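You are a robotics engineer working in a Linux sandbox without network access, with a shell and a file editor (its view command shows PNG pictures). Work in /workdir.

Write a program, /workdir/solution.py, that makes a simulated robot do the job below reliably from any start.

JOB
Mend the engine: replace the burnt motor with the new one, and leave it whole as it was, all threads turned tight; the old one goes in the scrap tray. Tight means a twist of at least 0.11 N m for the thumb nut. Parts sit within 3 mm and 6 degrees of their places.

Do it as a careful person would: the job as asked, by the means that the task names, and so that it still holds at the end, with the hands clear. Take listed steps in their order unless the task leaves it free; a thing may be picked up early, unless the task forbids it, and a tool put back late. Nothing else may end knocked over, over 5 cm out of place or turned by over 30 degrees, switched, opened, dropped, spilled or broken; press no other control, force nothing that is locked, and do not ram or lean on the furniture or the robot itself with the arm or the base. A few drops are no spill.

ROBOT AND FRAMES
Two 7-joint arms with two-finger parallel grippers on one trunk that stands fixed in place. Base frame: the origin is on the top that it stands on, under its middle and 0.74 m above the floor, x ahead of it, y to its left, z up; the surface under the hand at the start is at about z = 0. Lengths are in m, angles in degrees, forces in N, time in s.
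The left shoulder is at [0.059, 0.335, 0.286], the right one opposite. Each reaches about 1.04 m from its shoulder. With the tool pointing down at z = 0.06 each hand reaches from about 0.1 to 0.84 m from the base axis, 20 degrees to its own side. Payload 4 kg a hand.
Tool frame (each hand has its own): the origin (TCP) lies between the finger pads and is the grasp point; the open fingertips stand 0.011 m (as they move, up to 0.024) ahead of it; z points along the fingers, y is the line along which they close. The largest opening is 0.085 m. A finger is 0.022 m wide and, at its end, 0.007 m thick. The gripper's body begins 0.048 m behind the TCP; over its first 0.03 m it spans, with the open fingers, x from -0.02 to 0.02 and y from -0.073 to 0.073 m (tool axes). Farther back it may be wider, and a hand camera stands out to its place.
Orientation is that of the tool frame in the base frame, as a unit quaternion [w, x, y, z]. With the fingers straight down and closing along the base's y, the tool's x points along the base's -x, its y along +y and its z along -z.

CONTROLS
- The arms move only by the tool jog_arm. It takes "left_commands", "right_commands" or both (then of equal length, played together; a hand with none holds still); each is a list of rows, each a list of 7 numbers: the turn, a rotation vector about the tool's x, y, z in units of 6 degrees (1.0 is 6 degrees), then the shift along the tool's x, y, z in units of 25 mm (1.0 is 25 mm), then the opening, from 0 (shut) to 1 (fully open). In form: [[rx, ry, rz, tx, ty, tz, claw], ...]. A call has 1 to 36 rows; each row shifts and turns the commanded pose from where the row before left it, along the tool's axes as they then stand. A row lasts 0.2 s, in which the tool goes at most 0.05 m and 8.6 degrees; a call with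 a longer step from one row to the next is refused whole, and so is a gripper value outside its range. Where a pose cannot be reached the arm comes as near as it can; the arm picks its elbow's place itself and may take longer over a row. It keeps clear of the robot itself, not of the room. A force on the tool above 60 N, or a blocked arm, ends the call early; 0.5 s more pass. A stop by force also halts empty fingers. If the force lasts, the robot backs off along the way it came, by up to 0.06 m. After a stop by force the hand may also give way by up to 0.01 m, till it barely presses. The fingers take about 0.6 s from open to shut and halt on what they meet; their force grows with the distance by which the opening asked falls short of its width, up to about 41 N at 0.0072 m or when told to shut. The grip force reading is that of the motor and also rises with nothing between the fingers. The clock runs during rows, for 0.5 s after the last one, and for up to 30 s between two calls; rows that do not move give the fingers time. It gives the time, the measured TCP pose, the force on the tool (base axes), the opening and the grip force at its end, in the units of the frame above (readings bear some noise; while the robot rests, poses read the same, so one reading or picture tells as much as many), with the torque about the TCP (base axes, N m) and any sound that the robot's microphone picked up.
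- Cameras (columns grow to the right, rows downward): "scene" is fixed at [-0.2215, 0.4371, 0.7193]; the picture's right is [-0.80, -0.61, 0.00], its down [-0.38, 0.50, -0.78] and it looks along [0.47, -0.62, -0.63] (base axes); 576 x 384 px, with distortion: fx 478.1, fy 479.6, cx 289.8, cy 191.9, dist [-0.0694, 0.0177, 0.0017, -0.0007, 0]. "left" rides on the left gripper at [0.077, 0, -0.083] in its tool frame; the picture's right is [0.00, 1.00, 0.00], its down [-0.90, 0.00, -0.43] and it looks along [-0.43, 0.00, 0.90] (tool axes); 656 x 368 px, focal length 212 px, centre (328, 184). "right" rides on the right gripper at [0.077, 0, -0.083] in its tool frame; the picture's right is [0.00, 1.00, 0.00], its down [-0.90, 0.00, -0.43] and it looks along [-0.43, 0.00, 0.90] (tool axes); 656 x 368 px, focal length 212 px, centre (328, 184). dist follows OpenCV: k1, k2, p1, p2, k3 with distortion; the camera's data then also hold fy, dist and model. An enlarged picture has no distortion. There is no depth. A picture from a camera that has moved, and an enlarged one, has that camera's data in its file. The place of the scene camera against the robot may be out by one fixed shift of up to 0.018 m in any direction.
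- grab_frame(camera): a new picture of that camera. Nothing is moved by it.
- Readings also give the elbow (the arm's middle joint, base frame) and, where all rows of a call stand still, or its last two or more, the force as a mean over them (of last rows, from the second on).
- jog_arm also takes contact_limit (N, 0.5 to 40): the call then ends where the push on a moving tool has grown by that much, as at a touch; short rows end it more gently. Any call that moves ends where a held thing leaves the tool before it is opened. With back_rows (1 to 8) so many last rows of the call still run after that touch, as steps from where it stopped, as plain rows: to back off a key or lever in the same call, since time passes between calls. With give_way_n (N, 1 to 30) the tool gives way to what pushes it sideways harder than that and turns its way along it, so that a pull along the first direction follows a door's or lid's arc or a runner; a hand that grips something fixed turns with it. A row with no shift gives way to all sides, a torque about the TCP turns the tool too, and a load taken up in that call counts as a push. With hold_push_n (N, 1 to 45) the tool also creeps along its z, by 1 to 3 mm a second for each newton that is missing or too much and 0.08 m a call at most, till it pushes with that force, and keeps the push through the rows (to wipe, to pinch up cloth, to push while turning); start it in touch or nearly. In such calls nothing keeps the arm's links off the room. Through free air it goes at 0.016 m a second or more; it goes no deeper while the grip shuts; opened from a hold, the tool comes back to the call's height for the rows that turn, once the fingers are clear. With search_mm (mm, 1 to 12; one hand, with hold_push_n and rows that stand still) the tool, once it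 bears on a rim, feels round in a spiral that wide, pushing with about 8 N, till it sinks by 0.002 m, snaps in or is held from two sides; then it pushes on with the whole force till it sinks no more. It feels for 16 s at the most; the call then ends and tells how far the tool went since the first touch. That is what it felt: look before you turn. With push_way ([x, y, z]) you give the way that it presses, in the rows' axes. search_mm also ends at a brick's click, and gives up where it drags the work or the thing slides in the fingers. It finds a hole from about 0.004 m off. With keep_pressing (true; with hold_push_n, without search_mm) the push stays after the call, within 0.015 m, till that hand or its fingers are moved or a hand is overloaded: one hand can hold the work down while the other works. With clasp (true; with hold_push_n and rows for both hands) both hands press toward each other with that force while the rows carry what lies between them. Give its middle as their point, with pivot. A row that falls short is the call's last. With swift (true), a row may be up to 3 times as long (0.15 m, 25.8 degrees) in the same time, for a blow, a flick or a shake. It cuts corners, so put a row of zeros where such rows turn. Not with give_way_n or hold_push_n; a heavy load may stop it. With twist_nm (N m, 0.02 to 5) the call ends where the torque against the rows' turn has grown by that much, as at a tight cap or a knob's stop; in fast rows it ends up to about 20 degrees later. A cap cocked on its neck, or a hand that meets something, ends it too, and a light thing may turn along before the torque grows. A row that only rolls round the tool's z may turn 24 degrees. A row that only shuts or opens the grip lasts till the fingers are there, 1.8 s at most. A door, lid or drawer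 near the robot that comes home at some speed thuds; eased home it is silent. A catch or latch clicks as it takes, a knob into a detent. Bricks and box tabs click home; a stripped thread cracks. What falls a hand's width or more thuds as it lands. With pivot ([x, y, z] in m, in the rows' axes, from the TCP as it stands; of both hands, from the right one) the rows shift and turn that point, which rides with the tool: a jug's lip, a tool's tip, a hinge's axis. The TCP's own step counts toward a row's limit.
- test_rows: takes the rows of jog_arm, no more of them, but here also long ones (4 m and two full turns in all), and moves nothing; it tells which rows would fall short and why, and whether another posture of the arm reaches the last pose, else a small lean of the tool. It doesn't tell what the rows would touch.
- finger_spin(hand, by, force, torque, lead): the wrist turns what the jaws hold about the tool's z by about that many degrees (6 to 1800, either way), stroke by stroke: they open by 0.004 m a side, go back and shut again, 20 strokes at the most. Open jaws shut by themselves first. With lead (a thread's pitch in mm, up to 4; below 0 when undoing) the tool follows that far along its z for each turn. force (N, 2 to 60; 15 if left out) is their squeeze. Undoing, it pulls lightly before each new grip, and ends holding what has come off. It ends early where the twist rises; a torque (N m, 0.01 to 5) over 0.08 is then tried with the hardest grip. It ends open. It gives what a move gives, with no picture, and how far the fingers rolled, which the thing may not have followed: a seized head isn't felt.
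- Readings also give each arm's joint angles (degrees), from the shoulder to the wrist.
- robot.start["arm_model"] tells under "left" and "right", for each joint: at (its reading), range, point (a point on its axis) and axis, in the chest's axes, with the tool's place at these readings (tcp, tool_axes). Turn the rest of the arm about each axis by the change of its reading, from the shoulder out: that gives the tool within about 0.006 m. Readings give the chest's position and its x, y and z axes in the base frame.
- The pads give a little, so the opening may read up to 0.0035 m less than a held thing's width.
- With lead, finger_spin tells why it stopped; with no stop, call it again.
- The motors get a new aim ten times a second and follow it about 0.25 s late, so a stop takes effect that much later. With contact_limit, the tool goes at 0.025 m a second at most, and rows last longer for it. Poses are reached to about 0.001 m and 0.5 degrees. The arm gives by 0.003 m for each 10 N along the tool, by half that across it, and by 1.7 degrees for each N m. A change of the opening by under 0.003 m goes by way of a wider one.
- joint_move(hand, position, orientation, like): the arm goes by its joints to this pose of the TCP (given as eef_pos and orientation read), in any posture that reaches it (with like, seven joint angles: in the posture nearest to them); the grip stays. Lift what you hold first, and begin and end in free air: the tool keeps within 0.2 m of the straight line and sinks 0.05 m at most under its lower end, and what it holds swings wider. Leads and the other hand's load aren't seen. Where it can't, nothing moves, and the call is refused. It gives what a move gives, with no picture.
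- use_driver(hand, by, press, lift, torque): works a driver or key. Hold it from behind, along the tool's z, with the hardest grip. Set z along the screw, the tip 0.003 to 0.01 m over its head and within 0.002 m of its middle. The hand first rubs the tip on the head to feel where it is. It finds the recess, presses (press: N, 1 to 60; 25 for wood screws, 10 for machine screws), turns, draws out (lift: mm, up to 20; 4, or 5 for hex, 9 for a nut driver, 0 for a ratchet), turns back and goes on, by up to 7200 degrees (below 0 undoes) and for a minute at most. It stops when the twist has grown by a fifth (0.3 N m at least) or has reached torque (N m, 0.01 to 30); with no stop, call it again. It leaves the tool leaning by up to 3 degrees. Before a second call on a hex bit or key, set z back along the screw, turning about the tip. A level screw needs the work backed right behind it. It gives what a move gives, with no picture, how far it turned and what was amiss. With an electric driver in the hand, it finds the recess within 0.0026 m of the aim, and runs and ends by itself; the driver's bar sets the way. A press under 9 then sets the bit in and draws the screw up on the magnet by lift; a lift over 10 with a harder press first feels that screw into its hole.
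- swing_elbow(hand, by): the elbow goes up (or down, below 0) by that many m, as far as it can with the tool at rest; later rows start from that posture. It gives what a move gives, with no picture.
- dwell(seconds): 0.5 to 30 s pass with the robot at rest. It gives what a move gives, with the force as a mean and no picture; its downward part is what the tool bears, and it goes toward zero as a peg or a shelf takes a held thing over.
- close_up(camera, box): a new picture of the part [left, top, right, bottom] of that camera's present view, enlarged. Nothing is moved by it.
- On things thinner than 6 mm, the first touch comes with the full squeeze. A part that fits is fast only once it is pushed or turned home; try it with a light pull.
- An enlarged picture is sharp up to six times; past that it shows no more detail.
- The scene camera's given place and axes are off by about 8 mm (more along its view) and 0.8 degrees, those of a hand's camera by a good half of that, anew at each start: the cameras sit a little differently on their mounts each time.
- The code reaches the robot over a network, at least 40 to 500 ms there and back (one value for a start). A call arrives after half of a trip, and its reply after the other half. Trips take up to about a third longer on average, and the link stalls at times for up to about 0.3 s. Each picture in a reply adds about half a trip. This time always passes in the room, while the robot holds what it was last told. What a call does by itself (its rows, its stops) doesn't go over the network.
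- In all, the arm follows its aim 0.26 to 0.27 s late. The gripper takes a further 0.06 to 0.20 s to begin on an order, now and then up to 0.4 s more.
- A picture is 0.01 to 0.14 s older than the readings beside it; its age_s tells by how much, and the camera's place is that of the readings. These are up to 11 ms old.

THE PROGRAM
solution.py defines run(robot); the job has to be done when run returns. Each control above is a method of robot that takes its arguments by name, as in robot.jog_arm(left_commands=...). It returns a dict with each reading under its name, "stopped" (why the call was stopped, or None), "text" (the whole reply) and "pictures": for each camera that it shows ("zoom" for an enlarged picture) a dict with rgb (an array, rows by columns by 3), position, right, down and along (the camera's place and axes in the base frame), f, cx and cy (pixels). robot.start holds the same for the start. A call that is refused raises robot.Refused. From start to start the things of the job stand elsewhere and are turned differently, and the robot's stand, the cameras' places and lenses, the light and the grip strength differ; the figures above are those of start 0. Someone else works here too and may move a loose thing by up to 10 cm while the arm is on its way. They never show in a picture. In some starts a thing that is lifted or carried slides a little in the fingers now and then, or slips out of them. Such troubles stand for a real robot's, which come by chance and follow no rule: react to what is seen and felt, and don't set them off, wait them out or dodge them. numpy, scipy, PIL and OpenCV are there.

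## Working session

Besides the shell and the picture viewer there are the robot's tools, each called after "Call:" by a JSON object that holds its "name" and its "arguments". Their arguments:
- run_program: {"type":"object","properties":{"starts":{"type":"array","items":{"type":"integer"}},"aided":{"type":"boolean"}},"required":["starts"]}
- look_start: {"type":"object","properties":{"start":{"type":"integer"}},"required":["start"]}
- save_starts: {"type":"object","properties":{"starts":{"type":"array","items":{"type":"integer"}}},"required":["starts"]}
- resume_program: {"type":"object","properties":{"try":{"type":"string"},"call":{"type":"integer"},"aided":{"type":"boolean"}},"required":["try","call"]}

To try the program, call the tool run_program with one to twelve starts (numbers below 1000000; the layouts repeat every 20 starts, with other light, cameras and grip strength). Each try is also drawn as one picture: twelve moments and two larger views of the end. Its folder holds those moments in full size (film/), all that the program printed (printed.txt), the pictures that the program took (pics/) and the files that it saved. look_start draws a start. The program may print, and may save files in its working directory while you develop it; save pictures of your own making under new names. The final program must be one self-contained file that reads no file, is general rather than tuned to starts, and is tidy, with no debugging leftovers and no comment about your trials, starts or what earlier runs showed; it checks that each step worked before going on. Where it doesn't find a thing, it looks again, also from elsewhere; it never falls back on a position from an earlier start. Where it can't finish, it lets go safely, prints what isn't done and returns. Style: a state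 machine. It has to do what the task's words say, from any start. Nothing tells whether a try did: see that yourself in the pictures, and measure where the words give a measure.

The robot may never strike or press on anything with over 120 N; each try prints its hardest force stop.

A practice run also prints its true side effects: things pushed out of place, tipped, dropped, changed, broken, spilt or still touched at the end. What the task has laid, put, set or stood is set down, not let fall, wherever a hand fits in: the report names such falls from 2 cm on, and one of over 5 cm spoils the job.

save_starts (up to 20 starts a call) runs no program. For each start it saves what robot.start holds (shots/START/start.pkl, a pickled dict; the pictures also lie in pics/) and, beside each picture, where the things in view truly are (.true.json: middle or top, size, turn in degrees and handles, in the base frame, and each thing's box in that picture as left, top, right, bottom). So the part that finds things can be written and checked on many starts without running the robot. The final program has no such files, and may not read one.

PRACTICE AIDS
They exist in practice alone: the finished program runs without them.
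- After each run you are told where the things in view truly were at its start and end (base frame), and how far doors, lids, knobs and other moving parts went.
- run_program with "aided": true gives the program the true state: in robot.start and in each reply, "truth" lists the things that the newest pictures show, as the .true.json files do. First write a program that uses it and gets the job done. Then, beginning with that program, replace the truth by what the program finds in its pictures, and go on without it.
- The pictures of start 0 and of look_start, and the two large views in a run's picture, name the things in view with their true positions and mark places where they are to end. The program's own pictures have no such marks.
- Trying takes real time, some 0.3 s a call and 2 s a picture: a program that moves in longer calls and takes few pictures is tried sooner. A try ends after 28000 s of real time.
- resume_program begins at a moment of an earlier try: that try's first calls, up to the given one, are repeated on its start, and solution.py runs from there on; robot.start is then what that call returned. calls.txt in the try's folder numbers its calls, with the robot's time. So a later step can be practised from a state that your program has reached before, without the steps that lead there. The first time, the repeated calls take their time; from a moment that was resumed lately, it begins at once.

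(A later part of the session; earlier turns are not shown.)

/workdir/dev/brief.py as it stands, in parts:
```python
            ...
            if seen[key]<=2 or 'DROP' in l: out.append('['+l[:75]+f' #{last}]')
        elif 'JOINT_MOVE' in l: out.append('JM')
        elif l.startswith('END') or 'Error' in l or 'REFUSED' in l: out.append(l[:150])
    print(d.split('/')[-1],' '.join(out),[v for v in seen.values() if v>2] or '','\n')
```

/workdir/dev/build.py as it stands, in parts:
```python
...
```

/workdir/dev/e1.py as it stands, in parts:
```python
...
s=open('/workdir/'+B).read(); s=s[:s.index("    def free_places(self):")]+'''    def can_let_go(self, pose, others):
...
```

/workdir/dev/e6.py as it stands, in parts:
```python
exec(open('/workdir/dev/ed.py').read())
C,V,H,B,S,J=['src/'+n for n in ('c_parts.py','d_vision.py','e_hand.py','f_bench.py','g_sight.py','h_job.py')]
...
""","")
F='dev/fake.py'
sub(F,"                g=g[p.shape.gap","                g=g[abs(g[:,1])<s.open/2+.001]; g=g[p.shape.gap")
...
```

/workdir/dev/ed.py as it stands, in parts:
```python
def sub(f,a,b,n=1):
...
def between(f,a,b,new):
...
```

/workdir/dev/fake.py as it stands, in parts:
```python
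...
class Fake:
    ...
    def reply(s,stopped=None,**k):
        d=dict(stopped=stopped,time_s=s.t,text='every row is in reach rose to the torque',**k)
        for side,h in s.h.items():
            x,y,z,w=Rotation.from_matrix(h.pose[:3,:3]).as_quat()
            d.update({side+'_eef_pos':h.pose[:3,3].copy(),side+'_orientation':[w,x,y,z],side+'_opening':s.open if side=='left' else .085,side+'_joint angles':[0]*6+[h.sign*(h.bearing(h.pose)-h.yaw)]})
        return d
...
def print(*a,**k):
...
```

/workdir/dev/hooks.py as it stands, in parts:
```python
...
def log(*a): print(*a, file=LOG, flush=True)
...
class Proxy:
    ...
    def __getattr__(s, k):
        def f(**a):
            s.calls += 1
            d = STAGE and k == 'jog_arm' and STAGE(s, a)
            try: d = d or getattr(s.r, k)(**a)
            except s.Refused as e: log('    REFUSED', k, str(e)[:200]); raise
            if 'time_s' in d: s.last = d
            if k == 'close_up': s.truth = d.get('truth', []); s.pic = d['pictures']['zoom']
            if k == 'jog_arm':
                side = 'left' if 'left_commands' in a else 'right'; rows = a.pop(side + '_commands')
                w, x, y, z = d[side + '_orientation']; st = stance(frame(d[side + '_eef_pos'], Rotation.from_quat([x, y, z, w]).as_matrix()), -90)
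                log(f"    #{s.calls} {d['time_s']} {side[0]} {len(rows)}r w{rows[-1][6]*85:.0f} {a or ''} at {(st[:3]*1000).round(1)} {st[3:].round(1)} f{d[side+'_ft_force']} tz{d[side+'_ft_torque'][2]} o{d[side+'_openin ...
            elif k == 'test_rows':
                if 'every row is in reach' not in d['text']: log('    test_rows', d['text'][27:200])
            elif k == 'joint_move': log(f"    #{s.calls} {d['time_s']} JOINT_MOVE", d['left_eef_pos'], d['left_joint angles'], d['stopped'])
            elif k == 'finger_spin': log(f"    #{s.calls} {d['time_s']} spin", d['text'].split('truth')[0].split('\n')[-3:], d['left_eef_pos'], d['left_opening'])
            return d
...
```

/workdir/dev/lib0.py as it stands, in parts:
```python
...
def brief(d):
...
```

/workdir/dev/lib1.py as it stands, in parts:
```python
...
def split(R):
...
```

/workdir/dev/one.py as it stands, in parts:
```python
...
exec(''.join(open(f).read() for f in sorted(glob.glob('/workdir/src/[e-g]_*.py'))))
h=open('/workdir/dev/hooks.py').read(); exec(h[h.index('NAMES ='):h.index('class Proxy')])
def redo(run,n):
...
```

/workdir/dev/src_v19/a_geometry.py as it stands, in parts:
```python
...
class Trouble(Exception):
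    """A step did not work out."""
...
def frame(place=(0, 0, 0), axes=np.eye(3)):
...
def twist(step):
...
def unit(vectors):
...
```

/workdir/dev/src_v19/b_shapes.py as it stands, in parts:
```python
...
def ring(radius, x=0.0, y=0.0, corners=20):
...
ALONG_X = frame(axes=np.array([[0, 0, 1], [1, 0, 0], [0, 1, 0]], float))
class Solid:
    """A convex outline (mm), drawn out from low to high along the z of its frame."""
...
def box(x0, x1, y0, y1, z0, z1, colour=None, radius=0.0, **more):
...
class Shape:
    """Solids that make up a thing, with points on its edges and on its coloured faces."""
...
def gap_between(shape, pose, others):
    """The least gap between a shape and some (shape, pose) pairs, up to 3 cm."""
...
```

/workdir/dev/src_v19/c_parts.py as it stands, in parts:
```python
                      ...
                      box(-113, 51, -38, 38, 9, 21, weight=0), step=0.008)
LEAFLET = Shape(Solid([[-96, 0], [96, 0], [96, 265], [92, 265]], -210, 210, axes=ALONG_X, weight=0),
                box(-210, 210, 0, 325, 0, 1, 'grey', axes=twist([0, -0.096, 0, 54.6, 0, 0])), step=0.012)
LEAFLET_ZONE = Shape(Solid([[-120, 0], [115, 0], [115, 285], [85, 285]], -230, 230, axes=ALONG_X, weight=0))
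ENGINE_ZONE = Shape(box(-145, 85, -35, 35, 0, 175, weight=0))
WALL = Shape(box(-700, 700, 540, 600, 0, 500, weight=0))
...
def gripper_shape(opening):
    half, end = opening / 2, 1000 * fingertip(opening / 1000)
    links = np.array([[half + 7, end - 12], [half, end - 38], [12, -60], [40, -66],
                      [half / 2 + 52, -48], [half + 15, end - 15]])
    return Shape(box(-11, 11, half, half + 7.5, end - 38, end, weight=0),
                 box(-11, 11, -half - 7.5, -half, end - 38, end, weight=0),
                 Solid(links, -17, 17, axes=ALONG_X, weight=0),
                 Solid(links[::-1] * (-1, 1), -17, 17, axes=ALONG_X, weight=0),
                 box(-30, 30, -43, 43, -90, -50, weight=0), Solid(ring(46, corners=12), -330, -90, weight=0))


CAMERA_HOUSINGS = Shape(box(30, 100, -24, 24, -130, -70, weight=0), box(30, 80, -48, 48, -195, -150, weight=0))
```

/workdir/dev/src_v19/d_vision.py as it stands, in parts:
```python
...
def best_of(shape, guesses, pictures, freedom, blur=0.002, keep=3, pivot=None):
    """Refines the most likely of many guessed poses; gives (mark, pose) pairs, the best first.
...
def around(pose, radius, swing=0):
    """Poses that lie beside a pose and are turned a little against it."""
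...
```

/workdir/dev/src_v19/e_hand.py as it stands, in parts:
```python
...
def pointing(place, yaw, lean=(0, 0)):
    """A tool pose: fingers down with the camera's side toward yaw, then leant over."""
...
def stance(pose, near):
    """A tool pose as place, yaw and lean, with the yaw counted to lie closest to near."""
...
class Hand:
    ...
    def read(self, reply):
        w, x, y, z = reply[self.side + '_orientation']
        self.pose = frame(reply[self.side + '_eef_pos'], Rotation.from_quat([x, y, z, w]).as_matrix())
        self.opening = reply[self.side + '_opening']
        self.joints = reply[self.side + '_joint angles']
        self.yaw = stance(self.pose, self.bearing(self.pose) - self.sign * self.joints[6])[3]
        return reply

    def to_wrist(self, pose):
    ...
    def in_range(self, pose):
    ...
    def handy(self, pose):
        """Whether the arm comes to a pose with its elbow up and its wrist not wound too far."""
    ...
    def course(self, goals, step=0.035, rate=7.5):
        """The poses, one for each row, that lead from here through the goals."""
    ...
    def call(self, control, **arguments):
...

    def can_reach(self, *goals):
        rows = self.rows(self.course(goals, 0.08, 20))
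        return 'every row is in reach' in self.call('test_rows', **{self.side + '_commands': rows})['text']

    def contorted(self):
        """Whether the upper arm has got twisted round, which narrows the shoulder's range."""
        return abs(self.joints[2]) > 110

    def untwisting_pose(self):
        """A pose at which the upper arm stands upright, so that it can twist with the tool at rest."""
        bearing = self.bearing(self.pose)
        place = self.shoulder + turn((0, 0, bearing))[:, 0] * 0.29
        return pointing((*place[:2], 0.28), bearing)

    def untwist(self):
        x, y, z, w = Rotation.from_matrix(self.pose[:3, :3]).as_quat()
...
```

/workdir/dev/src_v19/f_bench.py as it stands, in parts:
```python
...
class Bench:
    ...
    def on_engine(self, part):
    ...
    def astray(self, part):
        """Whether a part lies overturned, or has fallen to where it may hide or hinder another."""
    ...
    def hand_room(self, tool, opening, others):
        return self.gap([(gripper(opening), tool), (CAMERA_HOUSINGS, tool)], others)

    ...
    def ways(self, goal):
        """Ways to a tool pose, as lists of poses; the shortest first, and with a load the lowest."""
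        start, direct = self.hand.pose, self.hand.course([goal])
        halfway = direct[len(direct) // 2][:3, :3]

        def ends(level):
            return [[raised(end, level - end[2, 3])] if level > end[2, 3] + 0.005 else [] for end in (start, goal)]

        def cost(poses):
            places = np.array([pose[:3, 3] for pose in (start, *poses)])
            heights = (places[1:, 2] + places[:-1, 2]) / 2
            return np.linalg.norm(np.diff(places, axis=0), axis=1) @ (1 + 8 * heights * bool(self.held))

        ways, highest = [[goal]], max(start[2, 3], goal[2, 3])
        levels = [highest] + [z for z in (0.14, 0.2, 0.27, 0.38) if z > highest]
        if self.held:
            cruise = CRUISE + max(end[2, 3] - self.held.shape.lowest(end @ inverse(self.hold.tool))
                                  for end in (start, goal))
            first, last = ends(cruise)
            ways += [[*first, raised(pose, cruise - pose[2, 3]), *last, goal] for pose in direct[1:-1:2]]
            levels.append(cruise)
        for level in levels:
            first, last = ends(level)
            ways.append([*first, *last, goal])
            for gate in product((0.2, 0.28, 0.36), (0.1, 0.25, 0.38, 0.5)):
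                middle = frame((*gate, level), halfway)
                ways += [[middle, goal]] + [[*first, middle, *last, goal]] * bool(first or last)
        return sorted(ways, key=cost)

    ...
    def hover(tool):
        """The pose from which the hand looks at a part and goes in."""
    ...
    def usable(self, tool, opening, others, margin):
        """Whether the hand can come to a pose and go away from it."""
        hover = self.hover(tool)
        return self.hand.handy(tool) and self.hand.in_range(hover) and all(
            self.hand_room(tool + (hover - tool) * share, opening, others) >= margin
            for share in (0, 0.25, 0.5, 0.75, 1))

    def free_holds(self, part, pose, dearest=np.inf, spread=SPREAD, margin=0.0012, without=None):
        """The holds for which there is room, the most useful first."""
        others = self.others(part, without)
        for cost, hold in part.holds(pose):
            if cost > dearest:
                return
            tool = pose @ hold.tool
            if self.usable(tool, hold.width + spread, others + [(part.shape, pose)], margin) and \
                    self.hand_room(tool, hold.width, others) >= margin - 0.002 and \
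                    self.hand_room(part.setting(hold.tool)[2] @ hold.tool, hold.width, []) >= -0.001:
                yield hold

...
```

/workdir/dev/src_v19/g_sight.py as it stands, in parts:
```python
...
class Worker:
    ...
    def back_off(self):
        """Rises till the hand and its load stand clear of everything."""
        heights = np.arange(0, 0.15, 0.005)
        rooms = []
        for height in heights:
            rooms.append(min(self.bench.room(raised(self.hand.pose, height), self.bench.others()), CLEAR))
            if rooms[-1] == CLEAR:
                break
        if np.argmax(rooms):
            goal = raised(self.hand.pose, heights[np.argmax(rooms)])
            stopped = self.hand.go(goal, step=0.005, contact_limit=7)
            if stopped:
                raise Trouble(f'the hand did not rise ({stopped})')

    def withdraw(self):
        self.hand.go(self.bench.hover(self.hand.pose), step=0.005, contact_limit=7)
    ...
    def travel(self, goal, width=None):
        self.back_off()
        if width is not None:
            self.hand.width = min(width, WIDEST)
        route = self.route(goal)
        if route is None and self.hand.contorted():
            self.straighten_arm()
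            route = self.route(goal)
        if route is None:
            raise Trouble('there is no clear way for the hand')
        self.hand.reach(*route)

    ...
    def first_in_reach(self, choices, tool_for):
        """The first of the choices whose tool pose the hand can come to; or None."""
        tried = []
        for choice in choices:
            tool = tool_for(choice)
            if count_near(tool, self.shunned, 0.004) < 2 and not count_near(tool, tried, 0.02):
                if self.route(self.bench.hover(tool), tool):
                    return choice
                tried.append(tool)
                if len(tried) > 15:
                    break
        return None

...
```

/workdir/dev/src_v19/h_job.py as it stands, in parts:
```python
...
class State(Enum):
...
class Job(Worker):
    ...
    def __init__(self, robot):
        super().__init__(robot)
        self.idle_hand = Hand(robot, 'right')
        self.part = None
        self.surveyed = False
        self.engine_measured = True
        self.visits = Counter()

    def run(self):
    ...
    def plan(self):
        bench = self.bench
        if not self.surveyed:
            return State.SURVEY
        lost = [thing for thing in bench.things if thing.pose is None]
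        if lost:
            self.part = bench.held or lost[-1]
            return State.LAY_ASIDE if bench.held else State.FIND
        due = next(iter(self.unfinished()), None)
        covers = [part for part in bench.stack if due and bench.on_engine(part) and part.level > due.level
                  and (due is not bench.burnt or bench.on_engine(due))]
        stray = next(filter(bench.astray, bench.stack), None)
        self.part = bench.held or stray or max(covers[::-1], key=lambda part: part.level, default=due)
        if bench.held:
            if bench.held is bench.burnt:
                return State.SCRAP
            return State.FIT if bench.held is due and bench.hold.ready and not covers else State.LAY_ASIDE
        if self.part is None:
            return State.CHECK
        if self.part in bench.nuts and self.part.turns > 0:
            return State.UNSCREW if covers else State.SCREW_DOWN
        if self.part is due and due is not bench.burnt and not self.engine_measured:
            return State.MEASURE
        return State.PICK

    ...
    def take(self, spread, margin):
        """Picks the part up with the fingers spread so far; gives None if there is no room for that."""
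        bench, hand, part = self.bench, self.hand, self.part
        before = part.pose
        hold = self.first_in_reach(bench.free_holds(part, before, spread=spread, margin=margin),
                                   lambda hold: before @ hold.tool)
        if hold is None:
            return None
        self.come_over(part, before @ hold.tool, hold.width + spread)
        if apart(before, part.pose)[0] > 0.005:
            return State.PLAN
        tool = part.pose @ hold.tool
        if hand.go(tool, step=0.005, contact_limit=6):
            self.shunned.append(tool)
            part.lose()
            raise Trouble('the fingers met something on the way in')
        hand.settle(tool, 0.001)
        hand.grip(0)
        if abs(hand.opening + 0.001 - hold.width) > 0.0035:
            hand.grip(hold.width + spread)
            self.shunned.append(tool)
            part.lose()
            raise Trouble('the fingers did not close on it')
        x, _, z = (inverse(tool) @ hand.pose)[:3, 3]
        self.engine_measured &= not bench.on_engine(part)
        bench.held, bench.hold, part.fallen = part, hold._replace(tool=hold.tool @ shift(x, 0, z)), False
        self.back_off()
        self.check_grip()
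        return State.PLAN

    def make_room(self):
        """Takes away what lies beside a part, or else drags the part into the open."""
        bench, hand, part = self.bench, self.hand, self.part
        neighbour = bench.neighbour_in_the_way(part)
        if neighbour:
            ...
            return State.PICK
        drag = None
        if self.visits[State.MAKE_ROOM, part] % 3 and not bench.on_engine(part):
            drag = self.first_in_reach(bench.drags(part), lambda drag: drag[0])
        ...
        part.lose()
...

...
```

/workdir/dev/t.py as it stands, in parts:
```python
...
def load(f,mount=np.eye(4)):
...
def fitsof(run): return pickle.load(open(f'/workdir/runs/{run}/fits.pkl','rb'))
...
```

```bash
cd /workdir && cat > dev/leafw.py <<'E'
exec(open('/workdir/dev/t.py').read())
runs=[r.split('/')[-1] for r in sorted(glob.glob('/workdir/runs/019_*'))]
data=[]
for run in runs:
    f=[f for f in fitsof(run) if f['name']=='leaflet'][0]
    ms=[pickle.load(open(g,'rb'))['mount'] for g in sorted(glob.glob(f'/workdir/runs/{run}/s*.pkl'))[:1]][0]
    p=load(f"{run}/p{f['pics'][0]}",ms); tr=[t for t in p.truth if t['name']=='engine leaflet'][0]
    data.append((f,p,tr))
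for w in (210,213,215,217,219):
    L=Shape(Solid([[-96, 0], [96, 0], [96, 265], [92, 265]], -w, w, axes=ALONG_X, weight=0),
                box(-w, w, 0, 325, 0, 1, 'grey', axes=twist([0, -0.096, 0, 54.6, 0, 0])), step=0.012)
    out=[]
    for f,p,tr in data:
        m,q=best_of(L,[f['prior'][None],around(f['prior'],0.018,4)],[p],(4,4,.3,.3,.3,4),keep=2)[0]
        out.append((m,*((q[:2,3]-tr['centre'][:2])*1000)))
    out=np.array(out); print(w,out[:,0].mean().round(3),out[:,2].round(1),out[:,1].mean().round(1))
E
OMP_NUM_THREADS=1 python3 dev/leafw.py
```

```text
210 0.698 [ 4.5  4.9 -6.9  2.2  5.1 -7.6  6.4  5.5  7.9 -4.8  8.9 10. ] 2.0
213 0.708 [ 0.6 -6.5 -4.  -0.9  1.9 -1.9 -3.8  1.6  5.3 -4.2  5.8  1.4] 2.4
215 0.756 [-1.6 -0.3 -2.4 -2.5  0.1 -2.7 -1.   0.1  2.  -0.1  1.7  3.1] 2.6
217 0.77 [-2.7 -2.6 -2.  -4.6 -1.  -3.6  0.3 -1.6  2.  -0.7  2.6  4.7] 2.6
219 0.712 [-3.6 -2.2  1.8 -6.4 -3.8 -3.2 -0.3 -3.5 -0.8  2.2  2.   3.6] 2.9
```

```bash
cd /workdir && python3 - <<'E'
exec(open('dev/ed.py').read())
# leaflet
between('src/c_parts.py',"LEAFLET = Shape(","ENGINE_ZONE",'''LEAFLET = Shape(Solid([[-96, 0], [96, 0], [96, 265], [92, 265]], -216, 216, axes=ALONG_X, weight=0),
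                box(-216, 216, 0, 325, 0, 1, 'grey', axes=twist([0, -0.096, 0, 54.6, 0, 0])), step=0.012)
LEAFLET_ZONE = Shape(Solid([[-120, 0], [115, 0], [115, 285], [85, 285]], -238, 238, axes=ALONG_X, weight=0))
''')
sub('src/c_parts.py',"""                 box(-30, 30, -43, 43, -90, -50, weight=0), Solid(ring(46, corners=12), -330, -90, weight=0))""",
"""                 box(-30, 30, -43, 43, -90, -50, weight=0))""")
sub('src/c_parts.py',"""CAMERA_HOUSINGS = Shape(box(30, 100, -24, 24, -130, -70, weight=0), box(30, 80, -48, 48, -195, -150, weight=0))""",
"""WRIST = Shape(Solid(ring(46, corners=12), -330, -90, weight=0),
              box(30, 100, -24, 24, -130, -70, weight=0), box(30, 80, -48, 48, -195, -150, weight=0))""")
sub('src/f_bench.py',"(CAMERA_HOUSINGS, tool)","(WRIST, tool)")
between('src/f_bench.py',"        hover = self.hover(tool)\n        return self.hand.handy","    def free_holds",'''        hover, zone = self.hover(tool), [(LEAFLET_ZONE, self.leaflet.pose)]
        stages = [tool + (hover - tool) * share for share in (0, 0.25, 0.5, 0.75, 1)]
        return self.hand.handy(tool) and self.hand.in_range(hover) and all(
            self.hand_room(stage, opening, others) >= margin and gap_between(WRIST, stage, zone) >= margin
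            for stage in stages)

''')
# gates
sub('src/f_bench.py',"""        halfway = direct[len(direct) // 2][:3, :3]
""","""        *_, yaw, lean_x, lean_y = stance(direct[len(direct) // 2], self.hand.yaw)

        def gate(place):
            bearing = self.hand.bearing(pointing(place, yaw, (lean_x, lean_y)))
            return pointing(place, np.clip(yaw, bearing - 165, bearing + 165), (lean_x, lean_y))
""")
sub('src/f_bench.py',"""            for gate in product((0.2, 0.28, 0.36), (0.1, 0.25, 0.38, 0.5)):
                middle = frame((*gate, level), halfway)
""","""            for middle in map(gate, product((0.2, 0.28, 0.36), (0.1, 0.25, 0.38, 0.5), [level])):
""")
between('src/e_hand.py',"    def can_reach(","    def contorted",'''    def can_reach(self, *goals):
        poses = self.course(goals, 0.08, 20)
        rows = self.rows(poses[::-1 - len(poses) // 37][::-1])
        with suppress(Trouble):
            return 'every row is in reach' in self.call('test_rows', **{self.side + '_commands': rows})['text']
        return False

    def raise_elbow(self):
        """Swings the elbow back up if it has drifted to one side."""
        aside = np.cross(unit(self.to_wrist(self.pose) * (1, 1, 0)), self.elbow - self.shoulder)[2]
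        if abs(aside) > 0.1:
            with suppress(Trouble):
                self.read(self.call('swing_elbow', hand=self.side, by=0.3))

''')
sub('src/e_hand.py',"""        self.joints = reply[self.side + '_joint angles']
""","""        self.joints = reply[self.side + '_joint angles']
        self.elbow = np.array(reply[self.side + '_elbow'])
""")
sub('src/g_sight.py','''        """Rises till the hand and its load stand clear of everything."""''','''        """Rises till the hand and its load stand clear of everything, with the elbow up."""''')
sub('src/g_sight.py',"""                raise Trouble(f'the hand did not rise ({stopped})')
""","""                raise Trouble(f'the hand did not rise ({stopped})')
        self.hand.raise_elbow()
""")
sub('src/g_sight.py',"""        tried = []
        for choice in choices:""","""        self.back_off()
        tried = []
        for choice in choices:""")
# put off
sub('src/h_job.py',"""        self.visits = Counter()
""","""        self.put_off = set()   # parts that lie astray, but cannot be got at yet
        self.visits = Counter()
""")
sub('src/h_job.py',"stray = next(filter(bench.astray, bench.stack), None)","stray = next((part for part in bench.stack if bench.astray(part) and part not in self.put_off), None)")
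sub('src/h_job.py',"""        self.engine_measured &= not bench.on_engine(part)
""","""        self.engine_measured &= not bench.on_engine(part)
        self.put_off.discard(part)
""")
sub('src/h_job.py','''        """Takes away what lies beside a part, or else drags the part into the open."""''','''        """Takes away what lies beside a part, leaves the part till it is due, or drags it into the open."""''')
sub('src/h_job.py',"""        drag = None
        if self.visits""","""        if bench.astray(part) and part not in self.put_off:
            self.put_off.add(part)
            return State.PLAN
        drag = None
        if self.visits""")
sub('dev/fake.py',"side+'_joint angles':","side+'_elbow':h.shoulder+(0,0,.4),side+'_joint angles':")
sub('dev/hooks.py',"""            elif k == 'joint_move':""","""            elif k == 'swing_elbow': log(f"    #{s.calls} {d['time_s']} SWING", d['left_eef_pos'], d['left_joint angles'], d['left_elbow'], d['stopped'])
            elif k == 'joint_move':""")
sub('dev/brief.py',"elif 'JOINT_MOVE' in l: out.append('JM')","elif 'JOINT_MOVE' in l: out.append('JM')\n        elif 'SWING' in l: out.append('sw')")
E
grep -n "CAMERA_HOUSINGS" -r src dev/*.py | head; (OMP_NUM_THREADS=1 python3 dev/fake.py 0 1 2 3 4 5 6 7 8 9 > /tmp/f1.txt 2>&1 & OMP_NUM_THREADS=1 python3 dev/fake.py 17 10 11 12 13 14 15 16 18 19 > /tmp/f2.txt 2>&1; wait); cat /tmp/f1.txt /tmp/f2.txt | cut -c1-250
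```

```text
0 robot 731 cpu 20 pics 70 hits set() [] True FIN:new MEA:new PIC:new LAY:new PIC:new FIT:new MEA:new
1 robot 762 cpu 21 pics 73 hits set() [] True FIN:new PIC:new LAY:new PIC:new LAY:new MEA:new PIC:new FIT:new MEA:new
2 robot 745 cpu 21 pics 70 hits set() [] True FIN:new PIC:new LAY:new MEA:new PIC:new FIT:new MEA:new
3 robot 732 cpu 23 pics 70 hits set() [] True FIN:new MEA:new PIC:new LAY:new PIC:new FIT:new MEA:new
4 robot 721 cpu 18 pics 70 hits set() [] True FIN:new MEA:new PIC:new LAY:new PIC:new FIT:new MEA:new
5 robot 732 cpu 20 pics 70 hits set() [] True FIN:new MEA:new PIC:new LAY:new PIC:new FIT:new MEA:new
6 robot 735 cpu 17 pics 70 hits set() [] True FIN:new MEA:new PIC:new LAY:new PIC:new FIT:new MEA:new
7 robot 741 cpu 23 pics 70 hits set() [] True FIN:new MEA:new PIC:new LAY:new PIC:new FIT:new MEA:new
8 robot 747 cpu 19 pics 70 hits set() [] True FIN:new MEA:new PIC:new LAY:new PIC:new FIT:new MEA:new
9 robot 710 cpu 17 pics 67 hits set() [] True FIN:new MEA:new PIC:new FIT:new MEA:new
17 robot 758 cpu 30 pics 74 hits set() [] True FIN:new PIC:new MAK:new MEA:new PIC:new LAY:new PIC:new FIT:new MEA:new
10 robot 707 cpu 21 pics 67 hits set() [] True FIN:new MEA:new PIC:new FIT:new MEA:new
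11 robot 783 cpu 24 pics 73 hits set() [] True FIN:new PIC:new LAY:new PIC:new LAY:new MEA:new PIC:new FIT:new MEA:new
12 robot 720 cpu 20 pics 67 hits set() [] True FIN:new MEA:new PIC:new FIT:new MEA:new
13 robot 723 cpu 23 pics 67 hits set() [] True FIN:new MEA:new PIC:new FIT:new MEA:new
14 robot 722 cpu 21 pics 70 hits {('load', 'new motor')} [] True FIN:new MEA:new PIC:new LAY:new PIC:new FIT:new MEA:new
15 robot 737 cpu 23 pics 70 hits set() [] True FIN:new MEA:new PIC:new LAY:new PIC:new FIT:new MEA:new
16 robot 701 cpu 18 pics 68 hits set() [] True FIN:new MEA:new PIC:new FIT:new MEA:new
18 robot 750 cpu 25 pics 70 hits set() [] True FIN:new MEA:new PIC:new LAY:new PIC:new FIT:new MEA:new
19 robot 738 cpu 21 pics 70 hits set() [] True FIN:new MEA:new PIC:new LAY:new PIC:new FIT:new MEA:new
```

```bash
cd /workdir && python3 dev/build.py dev
```

```text
(no output)
```

Call:
{"name": "run_program", "arguments": {"starts": [41,57,58,42,43,45,46,47,52,54,56,59], "aided": true}}

```text
start 41: the program ran to its end; ended at 1029 s after 578 calls; force stops 0; side effects: none; picture: runs/021_start41/film.png
truly, at the start (base frame, m): new motor middle [0.289, 0.201, 0.012], turned 94.0 degrees; engine body middle [0.18, 0.052, 0.085], turned -90.0 degrees; thumb nut middle [0.18, 0.067, 0.114], turned -90.0 degrees; thumb nut middle [0.18, -0.029, 0.114], turned -90.0 degrees; scrap tray inside top [0.18, -0.13, 0.013], turned -90.0 degrees; engine leaflet middle [0.44, -0.009, 0.133], turned -91.0 degrees; scrap tray middle [0.18, -0.13, 0.019], turned -90.0 degrees; engine chassis middle [0.18, 0.05, 0.062], turned -90.0 degrees; service board middle [0.18, 0.05, 0.011], turned -90.0 degrees
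truly, at the end (base frame, m): new motor middle [0.179, 0.022, 0.056], turned -91.0 degrees; engine body middle [0.178, 0.054, 0.085], turned -90.0 degrees; thumb nut middle [0.179, 0.069, 0.114], turned 106.0 degrees; burnt motor middle [0.183, -0.132, 0.026], turned -90.0 degrees; scrap tray inside top [0.18, -0.13, 0.013], turned -90.0 degrees; scrap tray middle [0.18, -0.13, 0.019], turned -90.0 degrees; engine chassis middle [0.179, 0.052, 0.062], turned -91.0 degrees; service board middle [0.18, 0.05, 0.011], turned -90.0 degrees; blue plug middle [0.426, -0.509, 0.007], turned -90.0 degrees; blue plug middle [0.426, -0.455, 0.007], turned -90.0 degrees; purple plug middle [0.426, -0.561, 0.007], turned -90.0 degrees; blue lead middle [0.301, -0.482, 0.003]; engine leaflet middle [0.44, -0.009, 0.133], turned -91.0 degrees; purple plug middle [0.426, -0.615, 0.007], turned -90.0 degrees; purple lead middle [0.301, -0.588, 0.003]; green plug middle [0.426, -0.667, 0.007], turned -90.0 degrees

start 57: the program ran to its end; ended at 1125 s after 618 calls; force stops 0; side effects: none; picture: runs/021_start57/film.png
truly, at the start (base frame, m): engine body middle [0.18, 0.052, 0.085], turned -90.0 degrees; thumb nut middle [0.18, 0.067, 0.114], turned -90.0 degrees; thumb nut middle [0.18, -0.029, 0.114], turned -90.0 degrees; scrap tray inside top [0.18, -0.13, 0.013], turned -90.0 degrees; engine leaflet middle [0.457, 0.083, 0.133], turned -76.0 degrees; blue plug middle [0.426, -0.455, 0.007], turned -90.0 degrees; engine chassis middle [0.18, 0.05, 0.062], turned -90.0 degrees; blue plug middle [0.426, -0.509, 0.007], turned -90.0 degrees; service board middle [0.18, 0.05, 0.011], turned -90.0 degrees; scrap tray middle [0.18, -0.13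, 0.019], turned -90.0 degrees; blue lead middle [0.301, -0.482, 0.003]; purple plug middle [0.426, -0.561, 0.007], turned -90.0 degrees
truly, at the end (base frame, m): engine body middle [0.179, 0.055, 0.085], turned -91.0 degrees; thumb nut middle [0.179, 0.069, 0.114], turned 59.0 degrees; thumb nut middle [0.177, -0.027, 0.114], turned 87.0 degrees; burnt motor middle [0.18, -0.13, 0.026], turned -90.0 degrees; scrap tray inside top [0.18, -0.13, 0.013], turned -90.0 degrees; scrap tray middle [0.18, -0.13, 0.019], turned -90.0 degrees; engine chassis middle [0.179, 0.052, 0.062], turned -91.0 degrees; service board middle [0.18, 0.05, 0.011], turned -90.0 degrees; blue plug middle [0.426, -0.509, 0.007], turned -90.0 degrees; blue plug middle [0.426, -0.455, 0.007], turned -90.0 degrees; purple plug middle [0.426, -0.561, 0.007], turned -90.0 degrees; blue lead middle [0.301, -0.482, 0.003]; purple plug middle [0.426, -0.615, 0.007], turned -90.0 degrees; purple lead middle [0.301, -0.588, 0.003]; engine leaflet middle [0.457, 0.083, 0.133], turned -76.0 degrees; green plug middle [0.426, -0.667, 0.007], turned -90.0 degrees

start 58: the program ran to its end; ended at 1007 s after 520 calls; force stops 0; side effects: none; picture: runs/021_start58/film.png
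truly, at the start (base frame, m): new motor middle [0.05, 0.1, 0.013], turned -132.0 degrees; engine body middle [0.18, 0.052, 0.085], turned -90.0 degrees; thumb nut middle [0.18, 0.067, 0.114], turned -90.0 degrees; thumb nut middle [0.18, -0.029, 0.114], turned -90.0 degrees; scrap tray inside top [0.18, -0.13, 0.013], turned -90.0 degrees; engine leaflet middle [0.478, 0.1, 0.133], turned -85.0 degrees; scrap tray middle [0.18, -0.13, 0.019], turned -90.0 degrees; engine chassis middle [0.18, 0.05, 0.062], turned -90.0 degrees; service board middle [0.18, 0.05, 0.011], turned -90.0 degrees; blue plug middle [0.426, -0.455, 0.007], turned -90.0 degrees
truly, at the end (base frame, m): engine body middle [0.179, 0.049, 0.085], turned -91.0 degrees; thumb nut middle [0.179, 0.065, 0.114], turned 88.0 degrees; thumb nut middle [0.177, -0.03, 0.114], turned 83.0 degrees; burnt motor middle [0.181, -0.131, 0.026], turned -90.0 degrees; scrap tray inside top [0.18, -0.13, 0.013], turned -90.0 degrees; scrap tray middle [0.18, -0.13, 0.019], turned -90.0 degrees; engine chassis middle [0.179, 0.048, 0.062], turned -91.0 degrees; service board middle [0.18, 0.05, 0.011], turned -90.0 degrees; blue plug middle [0.426, -0.509, 0.007], turned -90.0 degrees; blue plug middle [0.426, -0.455, 0.007], turned -90.0 degrees; purple plug middle [0.426, -0.561, 0.007], turned -90.0 degrees; blue lead middle [0.301, -0.482, 0.003]; purple plug middle [0.426, -0.615, 0.007], turned -90.0 degrees; purple lead middle [0.301, -0.588, 0.003]; green plug middle [0.426, -0.667, 0.007], turned -90.0 degrees; engine leaflet middle [0.478, 0.1, 0.133], turned -85.0 degrees

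start 42: the program ran to its end; ended at 1234 s after 553 calls; force stops 0; side effects: none; picture: runs/021_start42/film.png
truly, at the start (base frame, m): new motor middle [0.287, 0.147, 0.012], turned 74.0 degrees; engine body middle [0.18, -0.048, 0.085], turned -90.0 degrees; thumb nut middle [0.18, -0.033, 0.114], turned -90.0 degrees; thumb nut middle [0.18, -0.129, 0.114], turned -90.0 degrees; engine leaflet middle [0.469, -0.014, 0.133], turned -107.0 degrees; blue plug middle [0.426, -0.555, 0.007], turned -90.0 degrees; scrap tray middle [0.18, -0.23, 0.019], turned -90.0 degrees; blue plug middle [0.426, -0.609, 0.007], turned -90.0 degrees; blue lead middle [0.301, -0.582, 0.003]; purple plug middle [0.426, -0.661, 0.007], turned -90.0 degrees
truly, at the end (base frame, m): new motor middle [0.18, -0.08, 0.056], turned -91.0 degrees; engine body middle [0.18, -0.049, 0.085], turned -91.0 degrees; thumb nut middle [0.18, -0.033, 0.114], turned 104.0 degrees; thumb nut middle [0.18, -0.129, 0.114], turned 105.0 degrees; burnt motor middle [0.18, -0.233, 0.026], turned -90.0 degrees; scrap tray inside top [0.18, -0.23, 0.013], turned -90.0 degrees; scrap tray middle [0.18, -0.23, 0.019], turned -90.0 degrees; engine chassis middle [0.18, -0.05, 0.062], turned -90.0 degrees; service board middle [0.18, -0.05, 0.011], turned -90.0 degrees; blue plug middle [0.426, -0.555, 0.007], turned -90.0 degrees; engine leaflet middle [0.469, -0.014, 0.133], turned -107.0 degrees; blue plug middle [0.426, -0.609, 0.007], turned -90.0 degrees; blue lead middle [0.301, -0.582, 0.003]; purple plug middle [0.426, -0.661, 0.007], turned -90.0 degrees; purple lead middle [0.301, -0.688, 0.003]; purple plug middle [0.426, -0.715, 0.007], turned -90.0 degrees

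start 43: the program ran to its end; ended at 1260 s after 632 calls; force stops 0; side effects: none; picture: runs/021_start43/film.png
truly, at the start (base frame, m): new motor middle [0.275, 0.119, 0.018], turned 138.0 degrees; engine body middle [0.18, 0.052, 0.085], turned -90.0 degrees; thumb nut middle [0.18, 0.067, 0.114], turned -90.0 degrees; thumb nut middle [0.18, -0.029, 0.114], turned -90.0 degrees; scrap tray inside top [0.18, -0.13, 0.013], turned -90.0 degrees; engine leaflet middle [0.423, 0.048, 0.133], turned -91.0 degrees; scrap tray middle [0.18, -0.13, 0.019], turned -90.0 degrees; engine chassis middle [0.18, 0.05, 0.062], turned -90.0 degrees; service board middle [0.18, 0.05, 0.011], turned -90.0 degrees
truly, at the end (base frame, m): new motor middle [0.179, 0.017, 0.056], turned -91.0 degrees; engine body middle [0.178, 0.048, 0.085], turned -90.0 degrees; thumb nut middle [0.179, 0.064, 0.114], turned 63.0 degrees; thumb nut middle [0.178, -0.032, 0.114], turned 82.0 degrees; burnt motor middle [0.181, -0.131, 0.026], turned -89.0 degrees; scrap tray inside top [0.18, -0.13, 0.013], turned -90.0 degrees; scrap tray middle [0.18, -0.13, 0.019], turned -90.0 degrees; engine chassis middle [0.179, 0.047, 0.062], turned -91.0 degrees; engine leaflet middle [0.423, 0.048, 0.133], turned -91.0 degrees; service board middle [0.18, 0.05, 0.011], turned -90.0 degrees; blue plug middle [0.426, -0.509, 0.007], turned -90.0 degrees; blue plug middle [0.426, -0.455, 0.007], turned -90.0 degrees; purple plug middle [0.426, -0.561, 0.007], turned -90.0 degrees; blue lead middle [0.301, -0.482, 0.003]; purple plug middle [0.426, -0.615, 0.007], turned -90.0 degrees; purple lead middle [0.301, -0.588, 0.003]

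start 45: the program ran to its end; ended at 1410 s after 699 calls; force stops 0; side effects: none; picture: runs/021_start45/film.png
truly, at the start (base frame, m): new motor middle [0.192, 0.224, 0.022], turned -173.0 degrees; engine body middle [0.18, 0.002, 0.085], turned -90.0 degrees; thumb nut middle [0.18, 0.017, 0.114], turned -90.0 degrees; thumb nut middle [0.18, -0.079, 0.114], turned -90.0 degrees; engine leaflet middle [0.449, -0.035, 0.133], turned -84.0 degrees; engine chassis middle [0.18, 0.0, 0.062], turned -90.0 degrees; service board middle [0.18, 0.0, 0.011], turned -90.0 degrees; scrap tray middle [0.18, -0.18, 0.019], turned -90.0 degrees
truly, at the end (base frame, m): engine body middle [0.181, 0.001, 0.085], turned -91.0 degrees; thumb nut middle [0.18, 0.017, 0.114], turned 63.0 degrees; thumb nut middle [0.18, -0.079, 0.114], turned 86.0 degrees; burnt motor middle [0.181, -0.182, 0.026], turned -90.0 degrees; scrap tray inside top [0.181, -0.18, 0.013], turned -90.0 degrees; scrap tray middle [0.181, -0.18, 0.019], turned -90.0 degrees; engine chassis middle [0.18, 0.0, 0.062], turned -90.0 degrees; service board middle [0.18, 0.0, 0.011], turned -90.0 degrees; blue plug middle [0.426, -0.505, 0.007], turned -90.0 degrees; blue plug middle [0.426, -0.559, 0.007], turned -90.0 degrees; blue lead middle [0.301, -0.532, 0.003]; purple plug middle [0.426, -0.611, 0.007], turned -90.0 degrees; engine leaflet middle [0.449, -0.035, 0.133], turned -84.0 degrees; purple lead middle [0.301, -0.638, 0.003]; purple plug middle [0.426, -0.665, 0.007], turned -90.0 degrees; green plug middle [0.426, -0.717, 0.007], turned -90.0 degrees

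start 46: the program ran to its end; ended at 1090 s after 570 calls; force stops 0; side effects: none; picture: runs/021_start46/film.png
truly, at the start (base frame, m): new motor middle [0.138, 0.149, 0.022], turned -74.0 degrees; engine body middle [0.18, -0.048, 0.085], turned -90.0 degrees; thumb nut middle [0.18, -0.033, 0.114], turned -90.0 degrees; thumb nut middle [0.18, -0.129, 0.114], turned -90.0 degrees; scrap tray inside top [0.18, -0.23, 0.013], turned -90.0 degrees; engine leaflet middle [0.462, -0.096, 0.133], turned -87.0 degrees; scrap tray middle [0.18, -0.23, 0.019], turned -90.0 degrees
truly, at the end (base frame, m): engine body middle [0.176, -0.048, 0.085], turned -90.0 degrees; thumb nut middle [0.177, -0.033, 0.114], turned 80.0 degrees; thumb nut middle [0.176, -0.129, 0.114], turned 82.0 degrees; burnt motor middle [0.18, -0.232, 0.026], turned -90.0 degrees; scrap tray inside top [0.179, -0.23, 0.013], turned -90.0 degrees; scrap tray middle [0.179, -0.23, 0.019], turned -90.0 degrees; engine chassis middle [0.177, -0.05, 0.062], turned -90.0 degrees; engine leaflet middle [0.462, -0.096, 0.133], turned -87.0 degrees; service board middle [0.179, -0.05, 0.011], turned -90.0 degrees; blue plug middle [0.426, -0.555, 0.007], turned -90.0 degrees; blue plug middle [0.426, -0.609, 0.007], turned -90.0 degrees; blue lead middle [0.301, -0.582, 0.003]; purple plug middle [0.426, -0.661, 0.007], turned -90.0 degrees; purple lead middle [0.301, -0.688, 0.003]; purple plug middle [0.426, -0.715, 0.007], turned -90.0 degrees

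start 47: the program ran to its end; ended at 1453 s after 792 calls; force stops 0; side effects: none; picture: runs/021_start47/film.png
truly, at the start (base frame, m): new motor middle [0.247, 0.286, 0.013], turned -49.0 degrees; engine body middle [0.18, 0.002, 0.085], turned -90.0 degrees; thumb nut middle [0.18, 0.017, 0.114], turned -90.0 degrees; thumb nut middle [0.18, -0.079, 0.114], turned -90.0 degrees; scrap tray inside top [0.18, -0.18, 0.013], turned -90.0 degrees; engine leaflet middle [0.428, 0.007, 0.133], turned -75.0 degrees; scrap tray middle [0.18, -0.18, 0.019], turned -90.0 degrees; engine chassis middle [0.18, 0.0, 0.062], turned -90.0 degrees; service board middle [0.18, 0.0, 0.011], turned -90.0 degrees
truly, at the end (base frame, m): new motor middle [0.179, -0.029, 0.056], turned -91.0 degrees; engine body middle [0.178, 0.002, 0.085], turned -91.0 degrees; thumb nut middle [0.18, 0.018, 0.114], turned 88.0 degrees; thumb nut middle [0.177, -0.078, 0.114], turned 84.0 degrees; burnt motor middle [0.182, -0.182, 0.026], turned -90.0 degrees; scrap tray inside top [0.18, -0.18, 0.013], turned -90.0 degrees; scrap tray middle [0.18, -0.18, 0.019], turned -90.0 degrees; engine chassis middle [0.179, 0.001, 0.062], turned -91.0 degrees; service board middle [0.18, 0.0, 0.011], turned -90.0 degrees; engine leaflet middle [0.428, 0.007, 0.133], turned -75.0 degrees; blue plug middle [0.426, -0.505, 0.007], turned -90.0 degrees; blue plug middle [0.426, -0.559, 0.007], turned -90.0 degrees; blue lead middle [0.301, -0.532, 0.003]; purple plug middle [0.426, -0.611, 0.007], turned -90.0 degrees; purple lead middle [0.301, -0.638, 0.003]; purple plug middle [0.426, -0.665, 0.007], turned -90.0 degrees

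start 52: the program ran to its end; ended at 956 s after 523 calls; force stops 0; side effects: none; picture: runs/021_start52/film.png
truly, at the start (base frame, m): new motor middle [0.297, -0.012, 0.013], turned -126.0 degrees; engine body middle [0.18, -0.048, 0.085], turned -90.0 degrees; thumb nut middle [0.18, -0.033, 0.114], turned -90.0 degrees; thumb nut middle [0.18, -0.129, 0.114], turned -90.0 degrees; scrap tray inside top [0.18, -0.23, 0.013], turned -90.0 degrees; engine leaflet middle [0.465, -0.019, 0.133], turned -93.0 degrees; blue plug middle [0.426, -0.555, 0.007], turned -90.0 degrees; blue plug middle [0.426, -0.609, 0.007], turned -90.0 degrees; scrap tray middle [0.18, -0.23, 0.019], turned -90.0 degrees; blue lead middle [0.301, -0.582, 0.003]; purple plug middle [0.426, -0.661, 0.007], turned -90.0 degrees
truly, at the end (base frame, m): new motor middle [0.178, -0.079, 0.056], turned -91.0 degrees; engine body middle [0.18, -0.049, 0.085], turned -92.0 degrees; thumb nut middle [0.18, -0.032, 0.114], turned 104.0 degrees; thumb nut middle [0.177, -0.128, 0.114], turned 106.0 degrees; burnt motor middle [0.181, -0.231, 0.026], turned -90.0 degrees; scrap tray inside top [0.18, -0.23, 0.013], turned -90.0 degrees; scrap tray middle [0.18, -0.23, 0.019], turned -90.0 degrees; engine chassis middle [0.179, -0.049, 0.062], turned -91.0 degrees; service board middle [0.18, -0.05, 0.011], turned -90.0 degrees; engine leaflet middle [0.465, -0.019, 0.133], turned -93.0 degrees; blue plug middle [0.426, -0.555, 0.007], turned -90.0 degrees; blue plug middle [0.426, -0.609, 0.007], turned -90.0 degrees; blue lead middle [0.301, -0.582, 0.003]; purple plug middle [0.426, -0.661, 0.007], turned -90.0 degrees; purple lead middle [0.301, -0.688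, 0.003]; purple plug middle [0.426, -0.715, 0.007], turned -90.0 degrees

start 54: the program ran to its end; ended at 1058 s after 557 calls; force stops 0; side effects: none; picture: runs/021_start54/film.png
truly, at the start (base frame, m): new motor middle [0.103, 0.188, 0.022], turned -40.0 degrees; engine body middle [0.18, 0.052, 0.085], turned -90.0 degrees; thumb nut middle [0.18, 0.067, 0.114], turned -90.0 degrees; thumb nut middle [0.18, -0.029, 0.114], turned -90.0 degrees; scrap tray inside top [0.18, -0.13, 0.013], turned -90.0 degrees; engine leaflet middle [0.473, 0.061, 0.133], turned -81.0 degrees; scrap tray middle [0.18, -0.13, 0.019], turned -90.0 degrees; engine chassis middle [0.18, 0.05, 0.062], turned -90.0 degrees; service board middle [0.18, 0.05, 0.011], turned -90.0 degrees
truly, at the end (base frame, m): engine body middle [0.182, 0.055, 0.085], turned -91.0 degrees; thumb nut middle [0.181, 0.069, 0.114], turned 91.0 degrees; thumb nut middle [0.181, -0.027, 0.114], turned 87.0 degrees; burnt motor middle [0.182, -0.131, 0.026], turned -90.0 degrees; scrap tray inside top [0.181, -0.13, 0.013], turned -90.0 degrees; scrap tray middle [0.181, -0.13, 0.019], turned -90.0 degrees; engine chassis middle [0.181, 0.052, 0.062], turned -90.0 degrees; service board middle [0.181, 0.05, 0.011], turned -90.0 degrees; blue plug middle [0.426, -0.509, 0.007], turned -90.0 degrees; blue plug middle [0.426, -0.455, 0.007], turned -90.0 degrees; purple plug middle [0.426, -0.561, 0.007], turned -90.0 degrees; blue lead middle [0.301, -0.482, 0.003]; purple plug middle [0.426, -0.615, 0.007], turned -90.0 degrees; purple lead middle [0.301, -0.588, 0.003]; engine leaflet middle [0.473, 0.061, 0.133], turned -81.0 degrees; green plug middle [0.426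, -0.667, 0.007], turned -90.0 degrees

start 56: the program ran to its end; ended at 1029 s after 499 calls; force stops 0; side effects: none; picture: runs/021_start56/film.png
truly, at the start (base frame, m): new motor middle [0.314, 0.027, 0.013], turned -87.0 degrees; engine body middle [0.18, 0.052, 0.085], turned -90.0 degrees; thumb nut middle [0.18, 0.067, 0.114], turned -90.0 degrees; thumb nut middle [0.18, -0.029, 0.114], turned -90.0 degrees; scrap tray inside top [0.18, -0.13, 0.013], turned -90.0 degrees; engine leaflet middle [0.48, 0.04, 0.133], turned -87.0 degrees; blue plug middle [0.426, -0.455, 0.007], turned -90.0 degrees; blue plug middle [0.426, -0.509, 0.007], turned -90.0 degrees; engine chassis middle [0.18, 0.05, 0.062], turned -90.0 degrees; blue lead middle [0.301, -0.482, 0.003]; scrap tray middle [0.18, -0.13, 0.019], turned -90.0 degrees; service board middle [0.18, 0.05, 0.011], turned -90.0 degrees; purple plug middle [0.426, -0.561, 0.007], turned -90.0 degrees
truly, at the end (base frame, m): new motor middle [0.18, 0.019, 0.056], turned -91.0 degrees; engine body middle [0.18, 0.05, 0.085], turned -90.0 degrees; thumb nut middle [0.18, 0.066, 0.114], turned 96.0 degrees; thumb nut middle [0.18, -0.03, 0.114], turned 103.0 degrees; burnt motor middle [0.182, -0.132, 0.026], turned -90.0 degrees; scrap tray inside top [0.18, -0.13, 0.013], turned -90.0 degrees; scrap tray middle [0.18, -0.13, 0.019], turned -90.0 degrees; engine chassis middle [0.18, 0.049, 0.062], turned -90.0 degrees; service board middle [0.18, 0.05, 0.011], turned -90.0 degrees; engine leaflet middle [0.48, 0.04, 0.133], turned -87.0 degrees; blue plug middle [0.426, -0.509, 0.007], turned -90.0 degrees; blue plug middle [0.426, -0.455, 0.007], turned -90.0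 degrees; purple plug middle [0.426, -0.561, 0.007], turned -90.0 degrees; blue lead middle [0.301, -0.482, 0.003]; purple plug middle [0.426, -0.615, 0.007], turned -90.0 degrees; purple lead middle [0.301, -0.588, 0.003]

start 59: the program ran to its end; ended at 1094 s after 578 calls; force stops 0; side effects: none; picture: runs/021_start59/film.png
truly, at the start (base frame, m): new motor middle [0.147, 0.247, 0.022], turned 109.0 degrees; engine body middle [0.18, 0.052, 0.085], turned -90.0 degrees; thumb nut middle [0.18, 0.067, 0.114], turned -90.0 degrees; thumb nut middle [0.18, -0.029, 0.114], turned -90.0 degrees; scrap tray inside top [0.18, -0.13, 0.013], turned -90.0 degrees; engine leaflet middle [0.41, 0.05, 0.133], turned -89.0 degrees; engine chassis middle [0.18, 0.05, 0.062], turned -90.0 degrees; scrap tray middle [0.18, -0.13, 0.019], turned -90.0 degrees; service board middle [0.18, 0.05, 0.011], turned -90.0 degrees
truly, at the end (base frame, m): engine body middle [0.178, 0.05, 0.085], turned -91.0 degrees; thumb nut middle [0.179, 0.066, 0.114], turned 96.0 degrees; burnt motor middle [0.181, -0.132, 0.026], turned -90.0 degrees; scrap tray inside top [0.18, -0.13, 0.013], turned -90.0 degrees; scrap tray middle [0.18, -0.13, 0.019], turned -90.0 degrees; engine chassis middle [0.179, 0.049, 0.062], turned -91.0 degrees; engine leaflet middle [0.41, 0.05, 0.133], turned -89.0 degrees; service board middle [0.18, 0.05, 0.011], turned -90.0 degrees; blue plug middle [0.426, -0.509, 0.007], turned -90.0 degrees; blue plug middle [0.426, -0.455, 0.007], turned -90.0 degrees; purple plug middle [0.426, -0.561, 0.007], turned -90.0 degrees; blue lead middle [0.301, -0.482, 0.003]; purple plug middle [0.426, -0.615, 0.007], turned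 -90.0 degrees; purple lead middle [0.301, -0.588, 0.003]; green plug middle [0.426, -0.667, 0.007], turned -90.0 degrees; green lead middle [0.301, -0.694, 0.003]
```

```bash
cd /workdir && python3 dev/brief.py 021 | cut -c1-1200; python3 dev/leaf.py "engine leaflet" $(ls runs | grep ^021)
```

```text
021_start41 sw sw sw sw sw sw sw [MENDED #559] END 1029.4  

021_start42 sw sw sw sw [PICK, body: the hand did not rise (stopped in row 15: the held thing left t #158] sw sw [MENDED #534] END 1233.8  

021_start43 sw sw sw sw sw sw JM [LAY, ballast block: X (out of reach) #189] sw sw sw sw [MENDED #613] END 1259.5  

021_start45 sw sw sw sw sw sw JM [LAY, new motor: it has slipped out of the fingers #261] sw sw sw sw [PICK, ballast block: the fingers did not close on it #458] [MENDED #681] END 1410.3  

021_start46 sw sw sw sw [FIT, ballast block: X (stopped in row 8: the held thing left the tool; the  #325] sw [MENDED #551] END 1089.8  

021_start47 sw sw sw sw sw sw sw sw sw [MENDED #774] END 1453.3  

021_start52 sw sw sw sw [MENDED #505] END 955.6  

021_start54 sw sw sw sw sw sw sw sw sw sw [MENDED #539] END 1057.8  

021_start56 sw sw sw sw [MENDED #481] END 1029.0  

021_start57 sw sw sw sw JM sw sw sw sw sw sw sw [MENDED #596] END 1125.1  

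021_start58 sw sw sw sw sw sw sw [MENDED #501] END 1006.8  

021_start59 sw sw sw sw JM sw sw sw sw [MENDED #556] END 1094.3  

021_start41 0-5:[440, -9, 133] y-91.0 t0
021_start42 0-6:[469, -14, 133] y-107.0 t0
021_start43 0-4:[423, 48, 133] y-91.0 t0
021_start45 0-4:[449, -35, 133] y-84.0 t0
021_start46 0-4:[462, -96, 133] y-87.0 t0
021_start47 0-5:[428, 7, 133] y-75.0 t0
021_start52 0-6:[465, -19, 133] y-93.0 t0
021_start54 0-5:[473, 61, 133] y-81.0 t0
021_start56 0-4:[480, 40, 133] y-87.0 t0
021_start57 0-4:[457, 83, 133] y-76.0 t0
021_start58 0-4:[478, 100, 133] y-85.0 t0
021_start59 0-5:[410, 50, 133] y-89.0 t0
```

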